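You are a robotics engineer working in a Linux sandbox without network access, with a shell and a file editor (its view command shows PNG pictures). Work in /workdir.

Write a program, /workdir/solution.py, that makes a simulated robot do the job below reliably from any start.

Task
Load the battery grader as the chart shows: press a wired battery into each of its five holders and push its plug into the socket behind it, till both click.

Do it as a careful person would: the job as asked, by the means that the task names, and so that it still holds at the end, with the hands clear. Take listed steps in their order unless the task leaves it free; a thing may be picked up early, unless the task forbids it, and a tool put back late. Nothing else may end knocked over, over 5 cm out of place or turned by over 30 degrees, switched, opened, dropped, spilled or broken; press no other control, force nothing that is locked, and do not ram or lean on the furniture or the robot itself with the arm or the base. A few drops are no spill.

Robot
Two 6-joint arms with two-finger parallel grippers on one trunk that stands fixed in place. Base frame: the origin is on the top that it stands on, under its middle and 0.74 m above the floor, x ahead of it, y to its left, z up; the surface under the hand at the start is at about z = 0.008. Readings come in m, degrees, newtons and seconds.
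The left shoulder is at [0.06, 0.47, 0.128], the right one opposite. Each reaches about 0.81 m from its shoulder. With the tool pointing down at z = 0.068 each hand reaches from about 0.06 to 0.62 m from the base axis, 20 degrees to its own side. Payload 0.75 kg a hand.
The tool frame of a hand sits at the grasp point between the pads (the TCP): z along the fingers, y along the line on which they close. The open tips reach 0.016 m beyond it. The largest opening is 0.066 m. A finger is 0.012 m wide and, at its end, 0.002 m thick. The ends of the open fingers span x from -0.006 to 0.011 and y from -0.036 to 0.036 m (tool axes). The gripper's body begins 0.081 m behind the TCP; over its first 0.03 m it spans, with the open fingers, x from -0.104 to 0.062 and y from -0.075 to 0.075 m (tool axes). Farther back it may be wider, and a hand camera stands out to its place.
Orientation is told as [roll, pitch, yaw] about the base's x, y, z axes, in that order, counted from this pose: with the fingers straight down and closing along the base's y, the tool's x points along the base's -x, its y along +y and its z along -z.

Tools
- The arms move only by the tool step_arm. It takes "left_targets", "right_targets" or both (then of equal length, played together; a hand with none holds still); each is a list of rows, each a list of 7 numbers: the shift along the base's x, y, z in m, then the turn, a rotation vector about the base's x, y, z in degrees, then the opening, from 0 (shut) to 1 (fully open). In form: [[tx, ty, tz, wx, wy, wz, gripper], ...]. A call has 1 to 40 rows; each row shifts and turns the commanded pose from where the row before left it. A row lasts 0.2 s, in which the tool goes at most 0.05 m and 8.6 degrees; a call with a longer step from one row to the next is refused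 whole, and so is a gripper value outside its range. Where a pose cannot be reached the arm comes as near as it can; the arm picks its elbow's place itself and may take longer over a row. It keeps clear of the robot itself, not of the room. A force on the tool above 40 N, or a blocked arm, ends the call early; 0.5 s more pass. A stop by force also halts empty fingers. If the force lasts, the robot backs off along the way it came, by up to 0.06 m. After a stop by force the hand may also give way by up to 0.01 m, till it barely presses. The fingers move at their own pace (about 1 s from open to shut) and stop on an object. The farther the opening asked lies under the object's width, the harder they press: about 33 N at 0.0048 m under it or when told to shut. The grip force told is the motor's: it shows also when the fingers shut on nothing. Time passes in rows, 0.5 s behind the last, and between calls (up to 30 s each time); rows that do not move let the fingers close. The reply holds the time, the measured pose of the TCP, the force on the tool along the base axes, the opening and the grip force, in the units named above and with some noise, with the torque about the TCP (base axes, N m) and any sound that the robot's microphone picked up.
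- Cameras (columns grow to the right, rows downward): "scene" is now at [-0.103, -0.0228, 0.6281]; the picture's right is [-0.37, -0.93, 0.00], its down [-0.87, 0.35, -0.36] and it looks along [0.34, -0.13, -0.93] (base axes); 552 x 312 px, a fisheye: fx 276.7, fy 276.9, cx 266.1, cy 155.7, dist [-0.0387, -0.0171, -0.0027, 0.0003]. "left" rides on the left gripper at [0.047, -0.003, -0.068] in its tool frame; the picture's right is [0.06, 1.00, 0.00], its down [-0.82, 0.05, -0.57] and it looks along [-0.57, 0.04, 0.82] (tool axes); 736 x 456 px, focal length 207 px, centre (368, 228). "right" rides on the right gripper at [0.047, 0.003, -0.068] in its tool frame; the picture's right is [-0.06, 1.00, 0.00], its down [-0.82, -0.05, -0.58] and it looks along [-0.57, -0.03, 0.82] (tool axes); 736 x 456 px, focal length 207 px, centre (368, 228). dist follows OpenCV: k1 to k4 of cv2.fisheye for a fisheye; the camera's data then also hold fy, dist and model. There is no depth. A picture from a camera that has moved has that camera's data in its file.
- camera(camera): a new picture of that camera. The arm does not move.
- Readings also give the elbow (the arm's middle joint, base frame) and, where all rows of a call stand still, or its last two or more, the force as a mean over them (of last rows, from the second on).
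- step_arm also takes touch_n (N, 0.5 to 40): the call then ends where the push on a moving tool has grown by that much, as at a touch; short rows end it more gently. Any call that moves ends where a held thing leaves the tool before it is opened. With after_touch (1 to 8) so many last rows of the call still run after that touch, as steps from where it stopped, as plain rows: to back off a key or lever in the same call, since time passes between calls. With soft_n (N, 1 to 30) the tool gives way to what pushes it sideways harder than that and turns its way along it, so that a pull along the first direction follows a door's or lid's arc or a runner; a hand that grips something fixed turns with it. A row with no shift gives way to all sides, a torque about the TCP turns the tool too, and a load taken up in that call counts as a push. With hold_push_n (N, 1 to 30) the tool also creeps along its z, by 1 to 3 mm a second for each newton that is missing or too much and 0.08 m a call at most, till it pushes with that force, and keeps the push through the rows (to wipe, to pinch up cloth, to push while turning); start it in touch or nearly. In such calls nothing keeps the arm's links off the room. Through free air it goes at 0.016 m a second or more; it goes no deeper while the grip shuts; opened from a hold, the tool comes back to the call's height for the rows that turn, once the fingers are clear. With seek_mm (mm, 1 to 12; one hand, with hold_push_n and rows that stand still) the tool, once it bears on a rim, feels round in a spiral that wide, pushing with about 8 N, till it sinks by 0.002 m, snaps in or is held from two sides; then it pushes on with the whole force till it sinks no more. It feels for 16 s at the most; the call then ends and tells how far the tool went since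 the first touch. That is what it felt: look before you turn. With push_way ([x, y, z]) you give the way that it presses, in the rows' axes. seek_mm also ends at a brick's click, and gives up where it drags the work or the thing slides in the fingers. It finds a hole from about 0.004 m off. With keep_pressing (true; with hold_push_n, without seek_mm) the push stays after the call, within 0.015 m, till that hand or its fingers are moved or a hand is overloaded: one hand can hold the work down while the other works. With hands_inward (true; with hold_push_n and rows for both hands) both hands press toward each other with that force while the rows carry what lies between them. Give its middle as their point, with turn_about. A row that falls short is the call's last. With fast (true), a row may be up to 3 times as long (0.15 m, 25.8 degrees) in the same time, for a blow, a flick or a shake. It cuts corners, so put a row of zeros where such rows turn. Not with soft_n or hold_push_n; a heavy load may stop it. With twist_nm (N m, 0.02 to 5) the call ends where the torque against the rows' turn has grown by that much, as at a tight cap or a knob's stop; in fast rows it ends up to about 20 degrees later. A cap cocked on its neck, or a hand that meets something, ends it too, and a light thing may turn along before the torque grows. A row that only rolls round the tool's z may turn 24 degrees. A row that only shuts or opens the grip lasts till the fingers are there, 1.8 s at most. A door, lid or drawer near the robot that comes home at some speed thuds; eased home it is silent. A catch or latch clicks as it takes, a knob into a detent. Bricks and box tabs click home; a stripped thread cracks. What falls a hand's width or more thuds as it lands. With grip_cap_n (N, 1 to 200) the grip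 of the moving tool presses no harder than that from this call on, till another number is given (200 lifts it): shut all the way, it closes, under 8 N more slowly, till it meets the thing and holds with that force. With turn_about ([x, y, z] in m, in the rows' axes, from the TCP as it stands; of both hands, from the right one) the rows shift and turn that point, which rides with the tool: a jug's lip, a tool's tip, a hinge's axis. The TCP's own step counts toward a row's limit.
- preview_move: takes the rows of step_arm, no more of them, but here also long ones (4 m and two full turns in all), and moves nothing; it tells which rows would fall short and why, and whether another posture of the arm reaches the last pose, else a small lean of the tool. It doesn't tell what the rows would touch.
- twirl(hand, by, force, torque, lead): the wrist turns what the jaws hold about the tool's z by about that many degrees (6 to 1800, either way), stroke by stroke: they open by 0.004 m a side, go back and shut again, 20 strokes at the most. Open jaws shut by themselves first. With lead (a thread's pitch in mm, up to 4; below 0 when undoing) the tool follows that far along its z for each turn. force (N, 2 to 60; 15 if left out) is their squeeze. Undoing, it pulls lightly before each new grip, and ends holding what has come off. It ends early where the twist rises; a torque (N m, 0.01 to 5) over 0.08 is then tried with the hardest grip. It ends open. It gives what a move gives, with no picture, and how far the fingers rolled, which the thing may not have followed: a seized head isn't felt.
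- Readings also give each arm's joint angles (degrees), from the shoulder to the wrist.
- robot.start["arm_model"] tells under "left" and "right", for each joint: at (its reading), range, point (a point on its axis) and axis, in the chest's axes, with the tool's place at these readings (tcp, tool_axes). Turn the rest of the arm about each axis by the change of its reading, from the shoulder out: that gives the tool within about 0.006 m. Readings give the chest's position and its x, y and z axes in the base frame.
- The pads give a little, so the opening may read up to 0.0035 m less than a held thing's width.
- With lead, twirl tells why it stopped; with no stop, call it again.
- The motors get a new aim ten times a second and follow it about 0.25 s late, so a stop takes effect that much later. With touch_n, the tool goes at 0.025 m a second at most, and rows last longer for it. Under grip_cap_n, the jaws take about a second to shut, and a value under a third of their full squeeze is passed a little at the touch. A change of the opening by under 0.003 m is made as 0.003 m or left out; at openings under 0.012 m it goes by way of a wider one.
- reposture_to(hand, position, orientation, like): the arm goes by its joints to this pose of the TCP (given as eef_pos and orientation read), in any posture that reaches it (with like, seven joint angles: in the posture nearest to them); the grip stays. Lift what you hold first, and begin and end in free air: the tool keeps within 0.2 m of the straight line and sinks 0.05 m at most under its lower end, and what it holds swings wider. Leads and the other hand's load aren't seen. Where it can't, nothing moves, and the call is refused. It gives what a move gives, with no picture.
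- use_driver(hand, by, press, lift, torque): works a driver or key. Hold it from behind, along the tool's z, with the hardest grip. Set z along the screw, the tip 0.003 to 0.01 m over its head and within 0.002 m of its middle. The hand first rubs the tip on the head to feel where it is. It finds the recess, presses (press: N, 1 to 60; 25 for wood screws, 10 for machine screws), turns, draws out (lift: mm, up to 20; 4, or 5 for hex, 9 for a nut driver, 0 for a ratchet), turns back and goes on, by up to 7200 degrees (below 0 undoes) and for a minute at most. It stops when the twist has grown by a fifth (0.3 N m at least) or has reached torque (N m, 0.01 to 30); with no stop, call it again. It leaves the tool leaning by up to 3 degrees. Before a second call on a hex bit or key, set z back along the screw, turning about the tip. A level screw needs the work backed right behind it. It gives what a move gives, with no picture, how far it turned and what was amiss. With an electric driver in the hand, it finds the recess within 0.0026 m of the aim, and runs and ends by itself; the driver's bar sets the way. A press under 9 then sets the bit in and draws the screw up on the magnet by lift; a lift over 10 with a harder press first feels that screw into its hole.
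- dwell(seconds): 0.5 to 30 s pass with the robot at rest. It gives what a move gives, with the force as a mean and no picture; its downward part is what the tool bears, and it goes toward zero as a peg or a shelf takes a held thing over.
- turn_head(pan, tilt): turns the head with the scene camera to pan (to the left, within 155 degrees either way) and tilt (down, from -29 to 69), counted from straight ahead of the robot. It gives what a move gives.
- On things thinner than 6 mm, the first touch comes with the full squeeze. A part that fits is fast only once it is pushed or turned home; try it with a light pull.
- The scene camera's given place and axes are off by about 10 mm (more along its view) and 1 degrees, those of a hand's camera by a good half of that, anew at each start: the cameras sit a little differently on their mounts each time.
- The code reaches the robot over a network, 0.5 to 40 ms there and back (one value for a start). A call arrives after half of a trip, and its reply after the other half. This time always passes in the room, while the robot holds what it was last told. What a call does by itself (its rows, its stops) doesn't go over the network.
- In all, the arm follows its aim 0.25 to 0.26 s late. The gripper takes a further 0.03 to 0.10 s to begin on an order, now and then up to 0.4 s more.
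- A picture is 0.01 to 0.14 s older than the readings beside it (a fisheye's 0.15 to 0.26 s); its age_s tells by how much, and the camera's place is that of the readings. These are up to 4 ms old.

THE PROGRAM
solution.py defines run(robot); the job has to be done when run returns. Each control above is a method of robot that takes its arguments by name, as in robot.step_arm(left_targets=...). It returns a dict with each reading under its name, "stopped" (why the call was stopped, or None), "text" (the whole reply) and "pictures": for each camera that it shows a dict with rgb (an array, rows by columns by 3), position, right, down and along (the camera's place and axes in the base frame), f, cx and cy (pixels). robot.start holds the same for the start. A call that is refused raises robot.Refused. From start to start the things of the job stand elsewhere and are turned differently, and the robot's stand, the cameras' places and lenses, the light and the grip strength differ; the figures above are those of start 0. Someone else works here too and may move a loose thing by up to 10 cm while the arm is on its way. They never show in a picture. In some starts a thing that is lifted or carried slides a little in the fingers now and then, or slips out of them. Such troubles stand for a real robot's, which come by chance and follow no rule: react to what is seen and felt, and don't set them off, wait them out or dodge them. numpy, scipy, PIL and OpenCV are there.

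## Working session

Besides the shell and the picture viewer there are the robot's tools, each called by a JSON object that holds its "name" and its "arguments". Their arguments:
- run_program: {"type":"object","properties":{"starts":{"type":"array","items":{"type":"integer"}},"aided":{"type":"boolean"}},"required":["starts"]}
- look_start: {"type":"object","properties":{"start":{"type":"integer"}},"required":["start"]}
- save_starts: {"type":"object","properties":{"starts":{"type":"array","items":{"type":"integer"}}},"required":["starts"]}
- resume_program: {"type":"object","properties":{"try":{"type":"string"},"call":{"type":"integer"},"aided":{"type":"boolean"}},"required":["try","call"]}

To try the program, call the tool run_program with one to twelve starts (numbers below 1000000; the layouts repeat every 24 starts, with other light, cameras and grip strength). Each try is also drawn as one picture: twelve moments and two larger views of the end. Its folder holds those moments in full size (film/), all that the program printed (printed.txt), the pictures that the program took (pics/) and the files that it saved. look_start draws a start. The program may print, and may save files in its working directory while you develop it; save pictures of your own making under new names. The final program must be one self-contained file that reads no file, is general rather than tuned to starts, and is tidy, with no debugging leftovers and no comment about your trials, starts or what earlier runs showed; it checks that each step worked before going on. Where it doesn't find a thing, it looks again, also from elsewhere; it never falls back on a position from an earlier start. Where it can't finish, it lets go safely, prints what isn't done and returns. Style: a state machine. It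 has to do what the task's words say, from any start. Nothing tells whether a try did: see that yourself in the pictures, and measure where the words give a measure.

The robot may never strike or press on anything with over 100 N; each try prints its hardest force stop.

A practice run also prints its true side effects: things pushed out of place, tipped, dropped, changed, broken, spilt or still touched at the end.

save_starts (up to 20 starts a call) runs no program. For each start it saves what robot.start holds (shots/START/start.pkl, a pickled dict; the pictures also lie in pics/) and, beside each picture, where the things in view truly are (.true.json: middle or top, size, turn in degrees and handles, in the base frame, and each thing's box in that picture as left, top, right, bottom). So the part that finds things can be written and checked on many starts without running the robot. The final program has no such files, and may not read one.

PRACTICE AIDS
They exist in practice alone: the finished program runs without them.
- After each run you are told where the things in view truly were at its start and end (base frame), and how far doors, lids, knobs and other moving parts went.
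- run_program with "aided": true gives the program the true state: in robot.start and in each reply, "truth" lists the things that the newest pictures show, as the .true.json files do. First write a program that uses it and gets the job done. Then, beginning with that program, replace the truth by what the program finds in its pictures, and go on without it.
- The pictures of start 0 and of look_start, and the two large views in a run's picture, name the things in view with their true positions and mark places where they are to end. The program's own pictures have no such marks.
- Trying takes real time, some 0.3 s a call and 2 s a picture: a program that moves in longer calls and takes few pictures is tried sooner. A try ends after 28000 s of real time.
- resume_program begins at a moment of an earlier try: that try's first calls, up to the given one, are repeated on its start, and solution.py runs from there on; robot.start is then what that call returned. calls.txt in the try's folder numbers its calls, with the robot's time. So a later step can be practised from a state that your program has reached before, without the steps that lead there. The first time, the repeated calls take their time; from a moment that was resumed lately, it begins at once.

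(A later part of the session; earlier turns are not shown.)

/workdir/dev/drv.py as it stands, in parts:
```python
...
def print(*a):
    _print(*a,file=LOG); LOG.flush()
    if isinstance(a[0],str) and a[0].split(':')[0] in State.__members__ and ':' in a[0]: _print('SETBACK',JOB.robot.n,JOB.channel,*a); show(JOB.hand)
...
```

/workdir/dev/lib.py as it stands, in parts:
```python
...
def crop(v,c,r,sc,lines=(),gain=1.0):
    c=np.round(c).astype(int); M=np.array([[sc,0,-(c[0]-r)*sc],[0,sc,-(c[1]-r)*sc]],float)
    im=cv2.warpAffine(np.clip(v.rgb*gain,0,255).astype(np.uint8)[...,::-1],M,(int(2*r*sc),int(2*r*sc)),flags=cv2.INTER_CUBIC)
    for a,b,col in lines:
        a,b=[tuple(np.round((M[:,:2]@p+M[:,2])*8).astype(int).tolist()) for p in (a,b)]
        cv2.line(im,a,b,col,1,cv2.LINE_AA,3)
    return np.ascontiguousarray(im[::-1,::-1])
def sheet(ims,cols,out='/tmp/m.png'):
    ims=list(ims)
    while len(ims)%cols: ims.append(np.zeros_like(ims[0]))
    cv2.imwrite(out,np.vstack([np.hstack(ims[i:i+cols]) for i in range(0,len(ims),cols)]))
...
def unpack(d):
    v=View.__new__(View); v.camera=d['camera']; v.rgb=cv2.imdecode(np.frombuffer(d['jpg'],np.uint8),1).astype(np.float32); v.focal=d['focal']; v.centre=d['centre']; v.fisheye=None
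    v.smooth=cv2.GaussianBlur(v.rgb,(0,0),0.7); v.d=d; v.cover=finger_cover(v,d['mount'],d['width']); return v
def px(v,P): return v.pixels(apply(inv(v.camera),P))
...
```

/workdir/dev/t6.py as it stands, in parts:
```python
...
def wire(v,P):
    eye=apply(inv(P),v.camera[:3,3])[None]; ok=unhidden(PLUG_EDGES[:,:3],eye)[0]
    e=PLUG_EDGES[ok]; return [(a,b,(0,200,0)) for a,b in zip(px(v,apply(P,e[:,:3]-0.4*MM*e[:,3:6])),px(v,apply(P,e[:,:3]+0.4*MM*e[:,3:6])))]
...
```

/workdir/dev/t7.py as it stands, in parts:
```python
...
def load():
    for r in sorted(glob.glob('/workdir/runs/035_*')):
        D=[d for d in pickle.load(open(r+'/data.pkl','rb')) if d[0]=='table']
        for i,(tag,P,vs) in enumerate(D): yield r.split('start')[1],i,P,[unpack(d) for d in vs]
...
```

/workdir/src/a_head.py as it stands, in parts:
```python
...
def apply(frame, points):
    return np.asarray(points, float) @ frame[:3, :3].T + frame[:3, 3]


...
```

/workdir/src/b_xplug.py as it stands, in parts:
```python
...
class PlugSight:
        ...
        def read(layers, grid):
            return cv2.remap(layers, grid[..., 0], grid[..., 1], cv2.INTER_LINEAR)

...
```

```bash
cd /workdir; sed -n 300,322p src/e_job.py; cat dev/drv.py dev/x_dev.py dev/v1.py dev/v4.py dev/mk.sh dev/res.py; ls runs/042_start12 runs/042_start14
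```

```text
            if max(odds) > max(min(odds), 0) + 0.15:
                battery.pose = ends[np.argmax(odds)]
                battery.lead, score = self.follow_lead(views, battery.pose)
                battery.inspected = score > 0.15
                keep("table", battery.pose, views)
        return State.CHOOSE

    def holder_for_curled(self, battery, free):
        """The holder within reach from which a curled lead puts its plug on the most open ground."""
        def cost(channel):
            place = apply(seat_pose(channel), battery.tail())
            crowd = sum(ground(place, margin) > PLATE_Z for margin in (0.01, 0.02, 0.03, 0.04, 0.05))
            stretch = self.hands[battery.side].stretch(seat_pose(channel) @ tip_pose((0, 0, 0), 0, 15 * DEG))
            return crowd + stretch + 100 * max(stretch - 1, 0) + 3 * self.failures["holder", channel]
        return min(free, key=cost)

    def troubles_at(self, battery):
        return sum(distance(battery.pose, spot) < 0.02 for spot in self.bad_spots)

    def choose(self):
        """Choose the next battery and its holder: from the top down, from the middle out, curled leads last."""
        known = [battery for battery in self.loose if battery.lead is not None]
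        if not known:
import copy
DATA=[]; JOB=None; SAVED={}; TRAIL=[]; STOP=None
LOG=open('log.txt','w'); _print=print
def print(*a):
    _print(*a,file=LOG); LOG.flush()
    if isinstance(a[0],str) and a[0].split(':')[0] in State.__members__ and ':' in a[0]: _print('SETBACK',JOB.robot.n,JOB.channel,*a); show(JOB.hand)
def note(*a): print('   ',*a)
def keep(tag,P,views): DATA.append((tag,P,[packed(v,JOB.hand) for v in views]))
def frozen(job,state):
    d={k:v for k,v in job.__dict__.items() if k not in('robot','hands','hand','loose','seated','battery')}
    d['bats']=([b.__dict__ for b in job.loose],{k:b.__dict__ for k,b in job.seated.items()},job.battery and job.battery.__dict__)
    hs={}
    for s,h in job.hands.items():
        e={k:v for k,v in h.__dict__.items() if k not in('robot','chain','slack','last_fit')}
        e['reply']={k:v for k,v in h.reply.items() if k not in('pictures','truth')}
        hs[s]=(e,copy.deepcopy(h.chain.__dict__),copy.deepcopy(h.slack.__dict__))
    return pickle.dumps((state.name,d,hs,job.hand.side))
def thawed(robot,blob):
    name,d,hs,side=pickle.loads(blob); job=Job(robot); lo,se,ba=d.pop('bats'); job.__dict__.update(d); job.hands={}
    def B(e): b=Battery(e['spot']); b.__dict__.update(e); return b
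    job.loose=[B(e) for e in lo]; job.seated={k:B(e) for k,e in se.items()}; job.battery=ba and B(ba)
    for s,(e,c,k) in hs.items():
        h=Hand.__new__(Hand); h.__dict__.update(e); h.robot=robot; h.chain=Chain.__new__(Chain); h.chain.__dict__.update(c); h.slack=Slack(); h.slack.__dict__.update(k); job.hands[s]=h
    job.hand=job.hands[side]; return job,State[name]
def run(robot):
    global JOB
    if 'RESUME' in globals():
        Hand.__init__=lambda s,*a:None
        JOB,state=thawed(Logged(robot,RESUME[0]),zlib.decompress(base64.b64decode(RESUME[1])))
    else: JOB,state=Job(Logged(robot)),State.FIND_GRADER
    job=JOB
    try:
        while state:
            print(state.name,job.robot.n,job.hand.side,job.channel); SAVED[job.robot.n]=frozen(job,state)
            if STOP and STOP(job,state): break
            state=job.step(state)
    finally: pickle.dump(DATA,open('data.pkl','wb')); pickle.dump(SAVED,open('states.pkl','wb')); _print('seated',sorted(job.seated),'plugged',job.plugged)
_relax=Hand.relax
def relax(s):
    if TRAIL: note(' '.join(TRAIL)); TRAIL.clear()
    _relax(s)
Hand.relax=relax
import pickle,traceback,base64,zlib,time
np.set_printoptions(suppress=True,precision=4,linewidth=170)
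class Logged:
    """dev: counts every call"""
    def __init__(s,robot,n=0): s.r=robot; s.start=robot.start; s.Refused=robot.Refused; s.n=n; s.last=robot.start; s.truth={}
    def __getattr__(s,name):
        f=getattr(s.r,name)
        def call(**k):
            out=f(**k); s.n+=1; s.last=out
            if name=='preview_move' and 'every row' not in out['text']: print('   preview',out['text'][:150])
            if name=='step_arm' and (out['stopped'] or 'out of reach' in out['text'] or 'heard' in out['text']):
                print('   [%d]'%s.n,[l[:160] for l in out['text'].split('\n') if l.startswith(('heard','stopped')) or 'out of reach' in l])
            return out
        return call
def show(h,tag=''):
    T=h.tool(); print('  ',tag,h.side,'tip',(h.tip()/MM).round(1),'rot',(rotvec(T[:3,:3]@np.diag([-1.,1,-1]))/DEG).round(1),'F',h.force().round(1),'w',h.value('width'),'g',h.value('grasp_force'),'n',h.robot.n)
def pp(P): return '%s %s'%((P[:3,3]/MM).round(1),Rotation.from_matrix(P[:3,:3]).as_euler('ZYX',degrees=True).round(1))
def truth(h,name):
    return [dict(t,w=apply(h.stand,t['centre'])) for t in h.robot.last.get('truth',[]) if name in t['name']]
def packed(v,h): return dict(camera=v.camera,jpg=cv2.imencode('.png',v.rgb.astype(np.uint8))[1].tobytes(),focal=v.focal,centre=v.centre,tool=h.tool(),width=h.value('width'),mount=h.mount,side=h.side,stand=h.stand,n=h.robot.n,truth=h.robot.last.get('truth'))
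import sys
sys.argv,args=sys.argv[:1],sys.argv[1:]
__name__='x'
exec(open('/workdir/dev/t6.py').read())
D=pickle.load(open(f'/workdir/runs/{args[0]}/data.pkl','rb')); tags=args[1].split(','); ims=[]
r=int(args[2]) if len(args)>2 else 45
for tag,P,vs in D:
    if tag in tags:
        for d in vs:
            v=unpack(d); ims.append(crop(v,px(v,apply(P,(0.01,0,0))),r,190/r,wire(v,P)))
lo=int(args[3]) if len(args)>3 else 0
sheet(ims[lo:lo+20],min(5,len(ims)))
# usage: v4.py run cols x0 y0 x1 y1 scale name... : upright crops of hand pictures
import sys,cv2,numpy as np,glob
run,cols=sys.argv[1],int(sys.argv[2]); x0,y0,x1,y1=map(int,sys.argv[3:7]); sc=float(sys.argv[7]); ims=[]
for n in sys.argv[8:]:
    f=glob.glob(f'/workdir/runs/{run}/pics/{int(n):03d}_*.png')[0]; im=cv2.imread(f)
    if 'scene' not in f: im=im[::-1,::-1]
    im=cv2.resize(np.ascontiguousarray(im[y0:y1,x0:x1]),(int((x1-x0)*sc),int((y1-y0)*sc)),interpolation=cv2.INTER_CUBIC); cv2.putText(im,n,(3,14),0,0.5,(0,255,255)); ims.append(im)
while len(ims)%cols: ims.append(0*ims[0])
cv2.imwrite('/tmp/m.png',np.vstack([np.hstack(ims[i:i+cols]) for i in range(0,len(ims),cols)]))
#!/bin/sh
cd /workdir; cat src/[a-e]_*.py "$@" > solution.py; python3 -m py_compile solution.py
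import pickle,zlib,base64,sys
b=pickle.load(open(f'/workdir/runs/{sys.argv[1]}/states.pkl','rb'))[int(sys.argv[2])]
open('/tmp/res.py','w').write('RESUME=(%d,%r)\n'%(int(sys.argv[2]),base64.b64encode(zlib.compress(b)).decode()))
runs/042_start12:
calls.txt
data.pkl
film
film.png
log.txt
pics
printed.txt
solution.py
states.pkl

runs/042_start14:
calls.txt
data.pkl
film
film.png
log.txt
pics
printed.txt
solution.py
states.pkl
```

```bash
cd /workdir; awk '/^FIND_PLUG/{p=1} p' runs/042_start14/log.txt | grep -v '^    [0-9-]*:(' | cut -c1-190 | head -120
```

```text
FIND_PLUG 385 left 0
    lead 3 0.58 0 [ 0.106 -0.032 -0.   ]
    plug 3 [107.8 100.   17.4] [-66.9  -0.8   2.1] 135
PICK_PLUG 395 left 0
    pregrasp [108.  100.6  16.2] [-61.2  -0.4  -0.8] 52 [ 4.   0.  11.1] [180.  30. 180.]
    pregrasp [107.8 101.2  14. ] [-58.5   2.3   6.9] 34 [ 4.   0.  11.1] [180.  30. 180.]
PICK_PLUG: the plug is no longer where it was
    left tip [100.7  91.5  21.5] rot [-17.4 -26.4 -60.5] F [-12.4  10.1   7.1] w 0.0205 g 0.1 n 400
PLAN 403 left 0
FIND_PLUG 403 left 0
    lead 3 0.56 0 [ 0.102 -0.031  0.004]
    plug 3 [108.7  96.3  19.5] [-95.4 -59.2  45.5] 54
    lead 6 0.56 0 [ 0.105 -0.031  0.002]
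    plug 6 [106.3  99.4  18.1] [-61.6  -3.2  -4.4] 137
PICK_PLUG 421 left 0
    pregrasp [107.8 100.3  13.9] [-58.8  -3.5  -4.7] 77 [ 4.   0.  11.1] [180.  30. 180.]
    pregrasp [105.6  98.8  12.3] [-56.2   0.   -5.2] 11 [ 2.   0.  12.6] [180.  30. 180.]
PICK_PLUG: the plug is no longer where it was
    left tip [98.2 90.6 18.8] rot [-21.8 -27.6 -56.7] F [-15.1   9.1  12.9] w 0.0209 g 0.0 n 427
PLAN 430 left 0
FIND_PLUG 430 left 0
    lead 3 0.21 0 [ 0.118  0.046 -0.023]
    plug 3 [109.4 102.5  12.8] [-55.7   3.7   5.2] 111
PICK_PLUG 442 left 1
    pregrasp [107.4 101.5  13.2] [-53.    1.9  -0.7] 59 [-0.1  0.  13.3] [180.  38. 180.]
    pregrasp [107.9 100.8  15.7] [-49.    4.1  -2.1] 13 [ 4.   0.  14.1] [180.  30. 180.]
PICK_PLUG: the plug is no longer where it was
    left tip [100.9  95.5  18.3] rot [-13.4 -25.2 -52.8] F [-12.3  12.5  14.4] w 0.0217 g 0.0 n 447
PLAN 450 left 1
FIND_PLUG 450 left 1
    lead 3 0.19 0 [ 0.116  0.041 -0.023]
    lead 6 0.19 0 [ 0.115  0.042 -0.023]
    lead 9 0.22 0 [ 0.115  0.04  -0.021]
    plug 9 [107.1  97.6  11.7] [-64.3  -3.1   5.8] 194
PICK_PLUG 481 left 1
    pregrasp [106.3  95.5  13.5] [-59.1   2.9   1.8] 43 [ 4.   0.  14.1] [180.  30. 180.]
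    pregrasp [104.2  92.8  15.4] [-57.6   3.7   1. ] 65 [ 2.   0.  12.6] [180.  30. 180.]
PICK_PLUG: the fingers missed the plug
    left tip [108.1  80.5  15.8] rot [-12.8 -25.5 -55.5] F [-3.   2.3 10.3] w 0.0 g 23.2 n 488
PLAN 492 left 1
FIND_PLUG 492 left 1
    lead 3 0.58 0 [0.149 0.001 0.057]
    plug 3 [ 149.6 -129.5   75.9] [  0.2 -28.    0.7] 119
PICK_PLUG 502 right 4
    pregrasp [ 150.  -128.7   76. ] [ -0.  -24.3   1.7] 89 [ 4.   0.  11.1] [180.  30. 180.]
    pregrasp [ 149.4 -129.1   75. ] [ -4.  -10.    3.1] 107 [ 4.   0.  11.1] [180.  30. 180.]
CARRY_PLUG 515 right 4
    held plug [ 0.4 -0.1  0.3] [ 0.1  0.4 -0. ] [16, 8, 16, 16, 16] at [-23.3  -1.4   8.8] [-0.4 -0.1 -0.4]
TOUCH_PANEL 517 right 4
    held plug [ 0.7 -0.  -0.4] [ 0.  -7.5 -0. ] [16, 16, 19, 16, 19] at [-5.5  0.7  4. ] [ 0.6 -7.3  0.4]
    touch [-1.0514 -0.0033  0.4055]
PUSH_PLUG 534 right 4
    held plug [ 0.6 -0.1  1.1] [ 0.  -2.   0.1] [16, 8, 16, 10, 14] at [-17.5  -2.8  -0.9] [ 0.3 -2.5 -0.2]
TOUCH_PANEL 556 right 4
    held plug [ 0.3  0.  -2.1] [-0.   0.8  0. ] [11, 10, 11, 13, 9] at [ 3.1 -0.5  4.3] [-0.1  1.1  0.3]
TOUCH_PANEL: the plug is not seen between the fingers
    right tip [ 119.  -132.2   32.3] rot [  0.2 -20.3  -0.2] F [-3.5 -2.5  0.2] w 0.0106 g 33.3 n 572
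PLAN 577 right 4
FIND_PLUG 577 right 4
    lead 3 0.51 0 [0.078 0.008 0.039]
    plug 3 [  80.  -120.    67.8] [-136.6  -60.8  -35.1] 46
    lead 6 0.46 0 [ 0.106 -0.005  0.037]
    plug 6 [ 108.2 -135.9   53.5] [  0.6 -34.6  -5.2] 257
PICK_PLUG 595 right 4
    pregrasp [ 108.6 -135.8   54.9] [  0.7 -26.6  -6.6] 67 [ 4.   0.  11.1] [180.  30. 180.]
    pregrasp [ 104.4 -135.7   53.6] [ -1.2 -11.7  -6.2] 58 [ 4.   0.  11.1] [180.  30. 180.]
CARRY_PLUG 604 right 4
    held plug [ 2.6 -0.1  0.8] [ 0.1 -0.   0. ] [12, 2, 15, 2, 11] at [-22.6  -1.2   6.5] [-0.2 -0.3  0.1]
TOUCH_PANEL 606 right 4
    held plug [ 2.1  0.  -1.1] [ -0.  -12.4   0. ] [15, 11, 24, 16, 11] at [-4.7  1.5  4.1] [  0.5 -12.4  -0.2]
    touch [-1.2667  0.0034  0.46  ]
PUSH_PLUG 630 right 4
   [647] ['heard: snap']
PLAN 650 right 4
FIND_PLUG 650 right 4
    lead 3 0.55 0 [ 0.155 -0.006  0.054]
    plug 3 [150.3 -71.6  77.6] [ -1.  -26.8  -1.4] 105
PICK_PLUG 660 right 3
    pregrasp [150.  -70.1  77.4] [ -4.6 -27.4  -2. ] 77 [ 4.   0.  11.1] [180.  30. 180.]
    pregrasp [149.7 -70.   77.4] [ -0.5 -27.3  -4.2] 101 [ 4.   0.  11.1] [180.  30. 180.]
CARRY_PLUG 671 right 3
    held plug [ 0.4 -0.2 -0.7] [ 0.1  1.6 -0.1] [21, 21, 22, 22, 21] at [-27.4  -2.6   4.7] [-0.1  1.6 -0.9]
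TOUCH_PANEL 673 right 3
    held plug [ 0.4  0.  -0.2] [-0.1  0.   0.1] [24, 24, 24, 24, 24] at [-6.5  1.1  4.5] [-0.1  0.1  0.2]
    touch [-0.4554  0.0051  0.1817]
PUSH_PLUG 690 right 3
   [707] ['heard: snap']
PLAN 710 right 3
FIND_PLUG 710 right 3
    lead 3 0.58 0 [ 0.157 -0.006  0.052]
    plug 3 [151.8  -6.4  75.8] [ -3.4 -23.5  -7.9] 105
PICK_PLUG 720 right 2
    pregrasp [152.6  -5.8  75.1] [ -3.6 -23.9  -9.3] 104 [ 4.   0.  11.1] [180.  30. 180.]
    pregrasp [151.8  -5.4  74.7] [ -5.5 -22.4  -8.5] 79 [ 4.   0.  11.1] [180.  30. 180.]
CARRY_PLUG 728 right 2
    held plug [ 2.  -0.1 -0.6] [ 0.2 -0.5 -0.1] [23, 21, 24, 24, 19] at [-22.3   0.7   4.1] [-0.5 -1.  -0.6]
TOUCH_PANEL 730 right 2
    held plug [ 0.4 -0.  -0.3] [ 0.1 -0.1 -0.2] [23, 22, 23, 23, 22] at [-5.6  1.2  4.2] [0.1 0.1 0.1]
    touch [-1.369   0.0099  0.5804]
PUSH_PLUG 746 right 2
   [764] ['heard: snap']
PLAN 767 right 2
FIND_PLUG 767 right 2
    lead 3 0.56 0 [ 0.095 -0.038 -0.   ]
    plug 3 [97.7 91.5 16.7] [-76.6 -11.6  -1.1] 135
PICK_PLUG 778 left 0
    pregrasp [99.  93.1 13.5] [-73.  -13.1  -6.1] 56 [ 4.   0.  11.1] [180.  30. 180.]
    pregrasp [98.2 93.5 14.4] [-72.4  -7.4  -0.9] 57 [ 4.   0.  12.6] [180.  30. 180.]
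PICK_PLUG: the fingers missed the plug
    left tip [107.6  88.6  12.3] rot [-24.1 -31.7 -68.7] F [-2.7 -2.7  8.5] w 0.0 g 29.4 n 789
PLAN 793 left 0
FIND_PLUG 793 left 0
    lead 3 0.54 0 [ 0.101 -0.034 -0.001]
    plug 3 [106.5  97.4  11.8] [-62.9  -3.1  -0.2] 195
PICK_PLUG 802 left 0
    pregrasp [106.   97.8  11.9] [-62.7   0.9   1.4] 87 [ 4.   0.  14.1] [180.  30. 180.]
    pregrasp [105.1  96.   12.7] [-61.6  -2.4   4.2] 52 [ 4.   0.  14.1] [180.  30. 180.]
PICK_PLUG: the fingers missed the plug
    left tip [113.5  84.6  17.7] rot [-14.6 -33.  -60.3] F [-6.4  2.7 10.4] w 0.0 g 25.7 n 811
PLAN 815 left 0
```

```bash
cd /workdir; ls runs/042_start14/pics | awk -F_ '$1>=380 && $1<=430' | grep png | tr '\n' ' '; sed -n 385,402p runs/042_start14/calls.txt | cut -c1-200; cat dev/t6.py dev/lib.py | head -60
```

```text
390_scene.png 393_left.png 395_left.png 406_left.png 408_left.png 427_left.png 430_left.png 385 373.8 s step_arm
386 375.4 s step_arm
387 375.4 s preview_move
388 377.1 s step_arm
389 377.2 s camera
390 377.2 s preview_move
391 379.0 s step_arm
392 379.0 s camera
393 379.1 s preview_move
394 380.8 s step_arm
395 380.8 s camera
396 383.1 s preview_move
397 386.0 s step_arm
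398 386.0 s camera
399 387.9 s step_arm
400 387.9 s camera
401 389.4 s step_arm
402 390.8 s step_arm
exec(open('/workdir/dev/lib.py').read())
def wire(v,P):
    eye=apply(inv(P),v.camera[:3,3])[None]; ok=unhidden(PLUG_EDGES[:,:3],eye)[0]
    e=PLUG_EDGES[ok]; return [(a,b,(0,200,0)) for a,b in zip(px(v,apply(P,e[:,:3]-0.4*MM*e[:,3:6])),px(v,apply(P,e[:,:3]+0.4*MM*e[:,3:6])))]
def along(place,way):
    y=unit(np.cross((0,0,1),way)); return pose(np.stack([way,y,np.cross(way,y)],1),place)
if __name__=='__main__':
  ims=[]
  for f in sys.argv[1:]:
   for k,c,vs in pickle.load(open(f,'rb')):
    if k!='seated' or len(vs)<6: continue
    V=[unpack(d) for d in vs]; t0=time.time()
    L,sc=trace_lead(V[:3],c); G=along(L[-1],unit(L[-1]-L[-5]))
    P,s=fit_plug(V[:3],G,np.r_[20*DEG,12*DEG,12*DEG,6*MM,1.5*MM,1.5*MM]); t1=time.time()
    print(round(sc,2),pp(G),'->',pp(P),round(s),round(t1-t0,1))
    for i,v in enumerate(V):
        Q=P
        if i>2:
            Q,s=fit_plug([v],P,np.r_[10*DEG,6*DEG,6*DEG,1.5*MM,1.5*MM,1.5*MM]); print('      ',i,pp(Q),round(s))
        ims.append(crop(v,px(v,apply(Q,(0.01,0,0))),30,4,wire(v,Q)))
  sheet(ims,6)
import pickle,sys,time,glob
exec(''.join(open(f).read() for f in sorted(glob.glob('/workdir/src/[a-c]*.py'))))
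np.set_printoptions(suppress=True,precision=3,linewidth=190)
def mkview(t):
    v=View.__new__(View); v.camera=t[0]; v.rgb=t[1].astype(np.float32); v.focal=t[2]; v.centre=t[3]; v.fisheye=None
    v.smooth=cv2.GaussianBlur(v.rgb,(0,0),0.7); v.tool=t[4]; v.width=t[5]; return v
def crop(v,c,r,sc,lines=(),gain=1.0):
    c=np.round(c).astype(int); M=np.array([[sc,0,-(c[0]-r)*sc],[0,sc,-(c[1]-r)*sc]],float)
    im=cv2.warpAffine(np.clip(v.rgb*gain,0,255).astype(np.uint8)[...,::-1],M,(int(2*r*sc),int(2*r*sc)),flags=cv2.INTER_CUBIC)
    for a,b,col in lines:
        a,b=[tuple(np.round((M[:,:2]@p+M[:,2])*8).astype(int).tolist()) for p in (a,b)]
        cv2.line(im,a,b,col,1,cv2.LINE_AA,3)
    return np.ascontiguousarray(im[::-1,::-1])
def sheet(ims,cols,out='/tmp/m.png'):
    ims=list(ims)
    while len(ims)%cols: ims.append(np.zeros_like(ims[0]))
    cv2.imwrite(out,np.vstack([np.hstack(ims[i:i+cols]) for i in range(0,len(ims),cols)]))
import json
def picview(f):
    d=json.load(open(f[:-4]+'.json')); d['rgb']=cv2.imread(f)[...,::-1]; v=View(d); v.camera=v.told; return v
def unpack(d):
    v=View.__new__(View); v.camera=d['camera']; v.rgb=cv2.imdecode(np.frombuffer(d['jpg'],np.uint8),1).astype(np.float32); v.focal=d['focal']; v.centre=d['centre']; v.fisheye=None
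    v.smooth=cv2.GaussianBlur(v.rgb,(0,0),0.7); v.d=d; v.cover=finger_cover(v,d['mount'],d['width']); return v
def px(v,P): return v.pixels(apply(inv(v.camera),P))
def pp(P): return '%s %s'%((P[:3,3]/MM).round(1),Rotation.from_matrix(P[:3,:3]).as_euler('ZYX',degrees=True).round(1))
```

```bash
cd /workdir; cat > dev/v5.py <<'EOF'
# usage: v5.py run n0 n1 [tags] : whole upright pictures with the fitted plug, for calls n0..n1
import sys
sys.argv,args=sys.argv[:1],sys.argv[1:]
__name__='x'
exec(open('/workdir/dev/t6.py').read())
D=pickle.load(open(f'/workdir/runs/{args[0]}/data.pkl','rb')); ims=[]
r=int(args[3]) if len(args)>3 else 110; tags=args[4].split(',') if len(args)>4 else None
for tag,P,vs in D:
    if int(args[1])<=vs[0]['n']<=int(args[2]) and (tags is None or tag in tags):
        for d in vs[-3:]:
            v=unpack(d); im=crop(v,px(v,apply(P,(0.0,0,0))),r,190/r,wire(v,P)); cv2.putText(im,'%s %d'%(tag,d['n']),(3,14),0,0.5,(0,255,255)); ims.append(im)
sheet(ims[:20],min(5,len(ims)))
EOF
python3 dev/v5.py 042_start14 385 490 110
```

```text
(no output)
```

View /tmp/m.png

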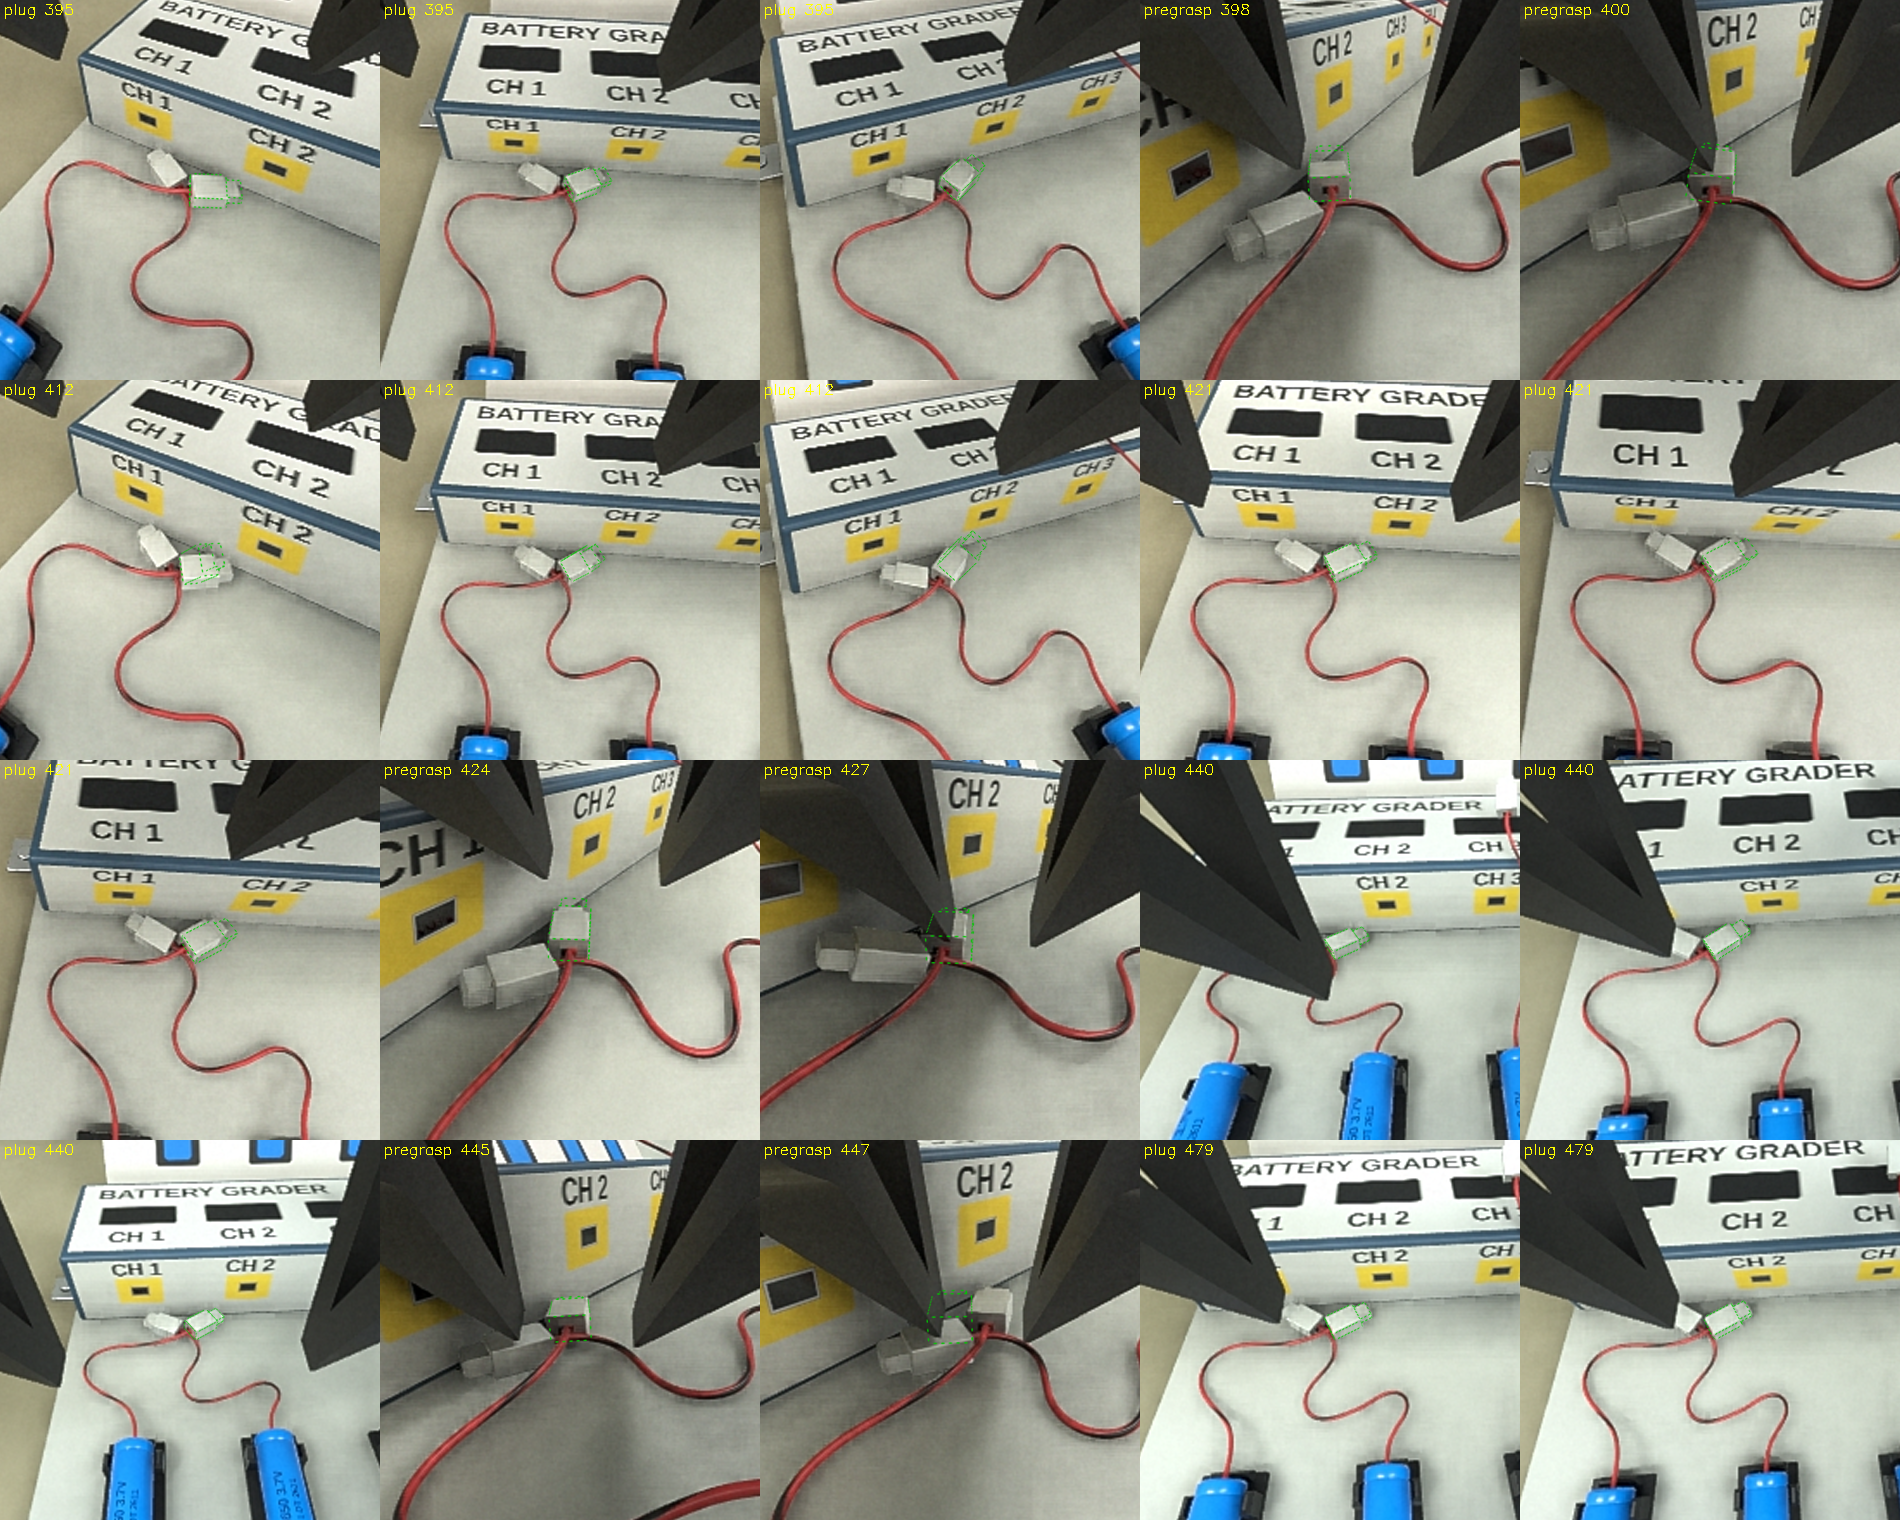

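```bash
cd /workdir; for s in 12 21; do echo == $s; awk '/^FETCH/&&0{p=1} /^FIND_PLUG/{p=1} p' runs/042_start$s/log.txt | grep -v '^    [0-9-]*:(' | grep -v -E 'held plug|touch|^PLAN|^TOUCH|^PUSH|^CARRY_PLUG [0-9]' | cut -c1-150 | head -48; done
```

```text
== 12
FIND_PLUG 384 right 4
    lead 3 -0.34 3 [0.008 0.05  0.097]
    lead 6 0.41 0 [0.105 0.089 0.007]
    plug 6 [100.1 -43.3  30.8] [133.1  68.7  39.7] 128
FIND_PLUG: the plug is out of reach
    right tip [  7.8 -37.4 106.6] rot [-0.  -5.   1.2] F [2.6 3.6 0.5] w 0.066 g 0.1 n 403
FIND_PLUG 406 right 4
    lead 3 -0.12 0 [ 0.043 -0.034 -0.115]
    lead 6 -1.09 0 [ 0.042 -0.035 -0.113]
    lead 9 -0.08 3 [-0.031  0.003  0.033]
    plug 9 [ -38.6 -131.4   54. ] [ 83.  -49.3  12.5] 49
    lead 12 -0.07 0 [-0.029  0.003  0.038]
    lead 15 -0.12 0 [-0.027  0.002  0.038]
    lead 18 -0.12 0 [-0.027  0.001  0.036]
    plug 18 [ -28.8 -136.4   56.1] [ 35.9 -59.8  49.2] 21
    lead 21 -0.16 0 [-0.028  0.003  0.035]
    lead 24 -0.13 0 [-0.029  0.002  0.026]
    lead 27 -0.15 0 [-0.027  0.003  0.035]
    plug 27 [ -29.  -135.    62.3] [ 29.1 -56.9  58.3] 50
FIND_PLUG: the plug is not in sight
    right tip [   0.4 -100.   109.2] rot [-0.2 -5.2 -0.1] F [ 2.2  2.8 -0.4] w 0.066 g 0.0 n 491
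FIND_PLUG 494 right 4
    lead 3 0.65 0 [0.154 0.037 0.043]
    plug 3 [149.1 168.5  66.7] [20.   3.5  8. ] 118
PICK_PLUG 504 left 0
    pregrasp [147.  167.4  66.4] [19.4  1.   8. ] 76 [ 4.   0.  12.6] [180.  30. 180.]
    pregrasp [148.7 168.4  66.4] [19.9  4.5  7.7] 80 [ 4.   0.  12.6] [180.  30. 180.]
   [577] ['heard: snap']
FIND_PLUG 580 left 0
    lead 3 0.67 0 [ 0.155 -0.005  0.053]
    plug 3 [151.6  61.4  75.8] [ -0.2 -31.1  -0.3] 144
PICK_PLUG 590 left 1
    pregrasp [149.6  61.8  75.9] [  0.  -25.1  -0.6] 132 [ 4.   0.  11.1] [180.  30. 180.]
    pregrasp [148.4  60.9  76.6] [  3.  -23.3  -3.1] 104 [ 4.   0.  11.1] [180.  30. 180.]
   [636] ['heard: snap']
FIND_PLUG 639 left 1
    lead 3 0.4 0 [0.124 0.009 0.046]
    plug 3 [127.2 -56.9  65.3] [-22.8 -60.9  -1.4] 182
PICK_PLUG 650 right 3
PICK_PLUG: the way to the plug is blocked
    right tip [115.  -51.3  92. ] rot [-19.5 -91.4 -19.4] F [ -8.7 -14.4  21.5] w 0.03 g 0.2 n 652
FIND_PLUG 655 right 3
    lead 3 0.4 0 [0.123 0.009 0.046]
    plug 3 [126.7 -57.2  65.2] [-16.8 -60.4  -5.9] 183
PICK_PLUG 664 right 3
PICK_PLUG: the way to the plug is blocked
    right tip [115.8 -52.5  85.1] rot [-19.2 -89.9 -15.3] F [-7.  -9.8 15.5] w 0.03 g 0.1 n 666
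FIND_PLUG 669 right 3
== 21
FIND_PLUG 375 left 0
    lead 3 0.48 0 [0.123 0.025 0.068]
    plug 3 [125.7 162.2  67.1] [ 12.9 -55.9 -58.7] 33
    lead 6 0.57 0 [0.135 0.025 0.058]
    plug 6 [136.3 157.9  78.9] [ 23.8 -34.2  47. ] 207
FIND_PLUG: the plug is out of reach
    left tip [122.1 198.4 108.8] rot [ 0.2 -5.  -0.7] F [ 1.2 -1.9 -0.1] w 0.0657 g 0.0 n 394
FIND_PLUG 397 left 0
    lead 3 0.48 0 [0.121 0.024 0.07 ]
    plug 3 [123.7 158.7  90.5] [ 94.5 -80.6   9.2] 17
    lead 6 0.54 0 [0.134 0.026 0.06 ]
    plug 6 [136.9 158.4  78.3] [ 27.4 -35.6 -62.6] 321
PICK_PLUG 415 left 0
    pregrasp [137.7 159.   77.1] [ 24.2 -35.7 -52.7] 87 [ 4.   0.  11.1] [180.  30. 180.]
    pregrasp [138.9 158.8  76.4] [ 22.1 -36.8 -42.6] 73 [ 4.   0.  11.1] [180.  30. 180.]
CARRY_PLUG: the way to the socket is blocked
    left tip [139.7 161.   81.9] rot [-41.8 -71.2  17. ] F [-0.5  1.1 -0.4] w 0.0109 g 27.9 n 425
   [427] ['stopped in row 35 (left hand): the held thing left the tool; the commanded pose is now the measured one']
FIND_PLUG 430 left 0
    lead 3 0.54 0 [ 0.158 -0.001  0.047]
    plug 3 [155.   65.5  68.4] [-5.1 -2.2  5.3] 117
PICK_PLUG 439 left 1
    pregrasp [154.4  65.8  69.7] [-3.5 -3.4  3.9] 55 [ 4.   0.  11.1] [180.  30. 180.]
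    pregrasp [154.7  65.9  69.5] [-2.   6.1  1.8] 81 [ 4.   0.  11.1] [180.  30. 180.]
   [504] ['heard: snap']
FIND_PLUG 507 left 1
    lead 3 0.59 0 [ 0.151 -0.022  0.056]
    plug 3 [ 149.5 -153.7   78.4] [-16.5 -27.2   5.1] 152
PICK_PLUG 518 right 4
    pregrasp [ 149.8 -153.5   79.3] [-16.7 -24.8  11.5] 97 [ 4.   0.  11.1] [180.  30. 180.]
    pregrasp [ 149.3 -153.5   79.5] [-15.4 -24.8  11.8] 124 [ 4.   0.  11.1] [180.  30. 180.]
   [568] ['heard: snap']
FIND_PLUG 571 right 4
    lead 3 0.6 0 [ 0.156 -0.011  0.053]
    plug 3 [150.8 -76.4  77.4] [ -8.3 -25.3   0.9] 131
PICK_PLUG 581 right 3
    pregrasp [149.6 -76.6  78.2] [ -4.4 -29.4   0.3] 119 [ 4.   0.  11.1] [180.  30. 180.]
    pregrasp [150.6 -76.8  78.2] [ -8.8 -29.8  -1.2] 109 [ 4.   0.  11.1] [180.  30. 180.]
   [628] ['heard: snap']
FIND_PLUG 631 right 3
    lead 3 0.62 0 [0.15  0.003 0.057]
    plug 3 [150.2   3.9  77.7] [  1.5 -26.5  -0.1] 174
PICK_PLUG 641 right 2
    pregrasp [151.1   3.4  77.6] [  1.7 -25.2   0.8] 104 [ 4.   0.  11.1] [180.  30. 180.]
    pregrasp [152.1   4.4  77.4] [  0.5 -25.6   2.8] 91 [ 4.   0.  11.1] [180.  30. 180.]
   [715] ['heard: snap']
FIND_PLUG 718 right 2
    lead 3 0.41 16 [0.089 0.008 0.093]
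```

```bash
cd /workdir; cat > /tmp/w.py <<'EOF'
import sys
__name__='x'
exec(open('/workdir/dev/t6.py').read())
ims=[]
for run,ns in (('042_start12',(403,650)),('042_start21',(415,)),('042_start13',None)):
    D=pickle.load(open(f'/workdir/runs/{run}/data.pkl','rb'))
    if ns is None: print([(t,vs[0]['n']) for t,P,vs in D if t=='plug']); ns=[vs[0]['n'] for t,P,vs in D if t=='plug'][:3]
    for tag,P,vs in D:
        if tag=='plug' and any(abs(vs[0]['n']-n)<3 for n in ns):
            for d in (vs[1],vs[-2]):
                v=unpack(d); im=crop(v,px(v,apply(P,(0.0,0,0))),130,1.6,wire(v,P)); cv2.putText(im,'%s %d'%(run[4:],d['n']),(3,14),0,0.5,(0,255,255)); ims.append(im)
sheet(ims[:12],4)
EOF
python3 /tmp/w.py; awk '/^FETCH/{p=1} /^SURVEY/{p=0} /^FIND_PLUG/{p=1} p' runs/042_start13/log.txt | grep -v '^    [0-9-]*:(' | grep -v -E 'held plug|touch|^PLAN|^TOUCH|^PUSH|^CARRY_PLUG [0-9]' | cut -c1-150 | head -50
```

```text
[('plug', 512), ('plug', 521), ('plug', 554), ('plug', 563), ('plug', 579), ('plug', 599), ('plug', 614), ('plug', 682), ('plug', 743), ('plug', 871), ('plug', 900), ('plug', 912), ('plug', 927), ('plug', 972), ('plug', 981), ('plug', 997)]
FETCH 261 left 1
FETCH: the plug is not in sight
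    left tip [-38.2 282.4 113.8] rot [-0.2 -5.7 -0.2] F [ 1.8 -1.2  0. ] w 0.066 g 0.0 n 270
FETCH 336 left 0
FETCH: the plug is not in sight
    left tip [ 17.7 275.6 109.3] rot [ 0.  -4.6 -0.8] F [ 1.7 -2.   0.4] w 0.066 g 0.1 n 345
FETCH 385 left 0
FETCH: the plug is not in sight
    left tip [-14.1 342.5 111.2] rot [ 0.2 -4.8 -0.3] F [ 2.6 -1.6 -0.9] w 0.066 g 0.2 n 394
FIND_PLUG 484 left 0
    lead 3 0.2 0 [-0.006 -0.054  0.046]
    lead 6 -0.09 0 [ 0.021  0.008 -0.123]
    lead 9 0.27 0 [-0.003 -0.049  0.042]
    plug 9 [-0.5 90.3 50.8] [  5.8 -53.7  37.8] 12
    lead 12 0.33 0 [-0.002 -0.048  0.04 ]
    plug 12 [-17.3  95.6  38.3] [  0.4 -26.9 -12.9] 108
PICK_PLUG 521 left 0
    pregrasp [-14.9  97.9  39.5] [  3.9 -37.6 -12.3] 1 [ 4.   0.  11.1] [180.  30. 180.]
PICK_PLUG: the plug is no longer where it was
    left tip [-20.2  99.8  51.1] rot [-12.9 -57.3   0.7] F [-0.3 -0.7  0.7] w 0.03 g 0.0 n 524
FIND_PLUG 527 left 0
    lead 3 -0.17 0 [-0.035 -0.003  0.044]
    lead 6 -0.62 0 [ 0.047  0.008 -0.124]
    lead 9 0.27 0 [-0.003 -0.05   0.044]
    plug 9 [-13.9  83.8  42.1] [  2.2 -30.3  19.9] 62
    lead 12 0.29 0 [-0.002 -0.043  0.034]
    plug 12 [-17.1  95.5  38.7] [  1.3 -26.9 -14.7] 109
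PICK_PLUG 563 left 0
    pregrasp [-16.3  98.5  40.5] [  3.8 -35.3 -15. ] -8 [ 4.   0.  11.1] [180.  30. 180.]
PICK_PLUG: the plug is no longer where it was
    left tip [-20.4 100.1  55.4] rot [-14.4 -57.9   1.8] F [0.6 0.1 1. ] w 0.03 g 0.1 n 566
FIND_PLUG 569 left 0
    lead 3 0.57 0 [ 0.103  0.074 -0.023]
    plug 3 [ 96.2 136.5   6.8] [34.1  0.7  0.3] 184
PICK_PLUG 579 right 1
    pregrasp [ 96.2 137.4   9.1] [34.4  0.7  0.1] 80 [ 4.   0.  14.1] [180.  30. 180.]
    pregrasp [ 94.8 136.8   7.7] [ 36.7  -1.4 -10.1] 13 [ 4.   0.  14.1] [180.  30. 180.]
PICK_PLUG: the plug is no longer where it was
    right tip [100.9 141.7  15.6] rot [  9.4 -28.9  33.2] F [-0.3 -1.6  4.9] w 0.022 g 0.1 n 587
FIND_PLUG 590 right 1
    lead 3 0.58 0 [ 0.095  0.075 -0.021]
    plug 3 [ 93.5 142.    0.3] [43.4 -3.2 18.2] 123
PICK_PLUG 599 right 1
    pregrasp [ 90.7 144.8  -0.4] [46.4 -7.7  9.2] -5 [ 4.   0.  15.6] [180.  30. 180.]
PICK_PLUG: the plug is no longer where it was
    right tip [ 91.3 143.5  21.1] rot [ 30.9 -23.8  37.7] F [-2.6 -0.2  4.5] w 0.0293 g 0.2 n 602
FIND_PLUG 605 right 1
    lead 3 0.64 0 [0.152 0.007 0.054]
    plug 3 [ 149.8 -123.6   76.2] [  4.5 -26.8  -2.6] 178
PICK_PLUG 614 right 4
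```

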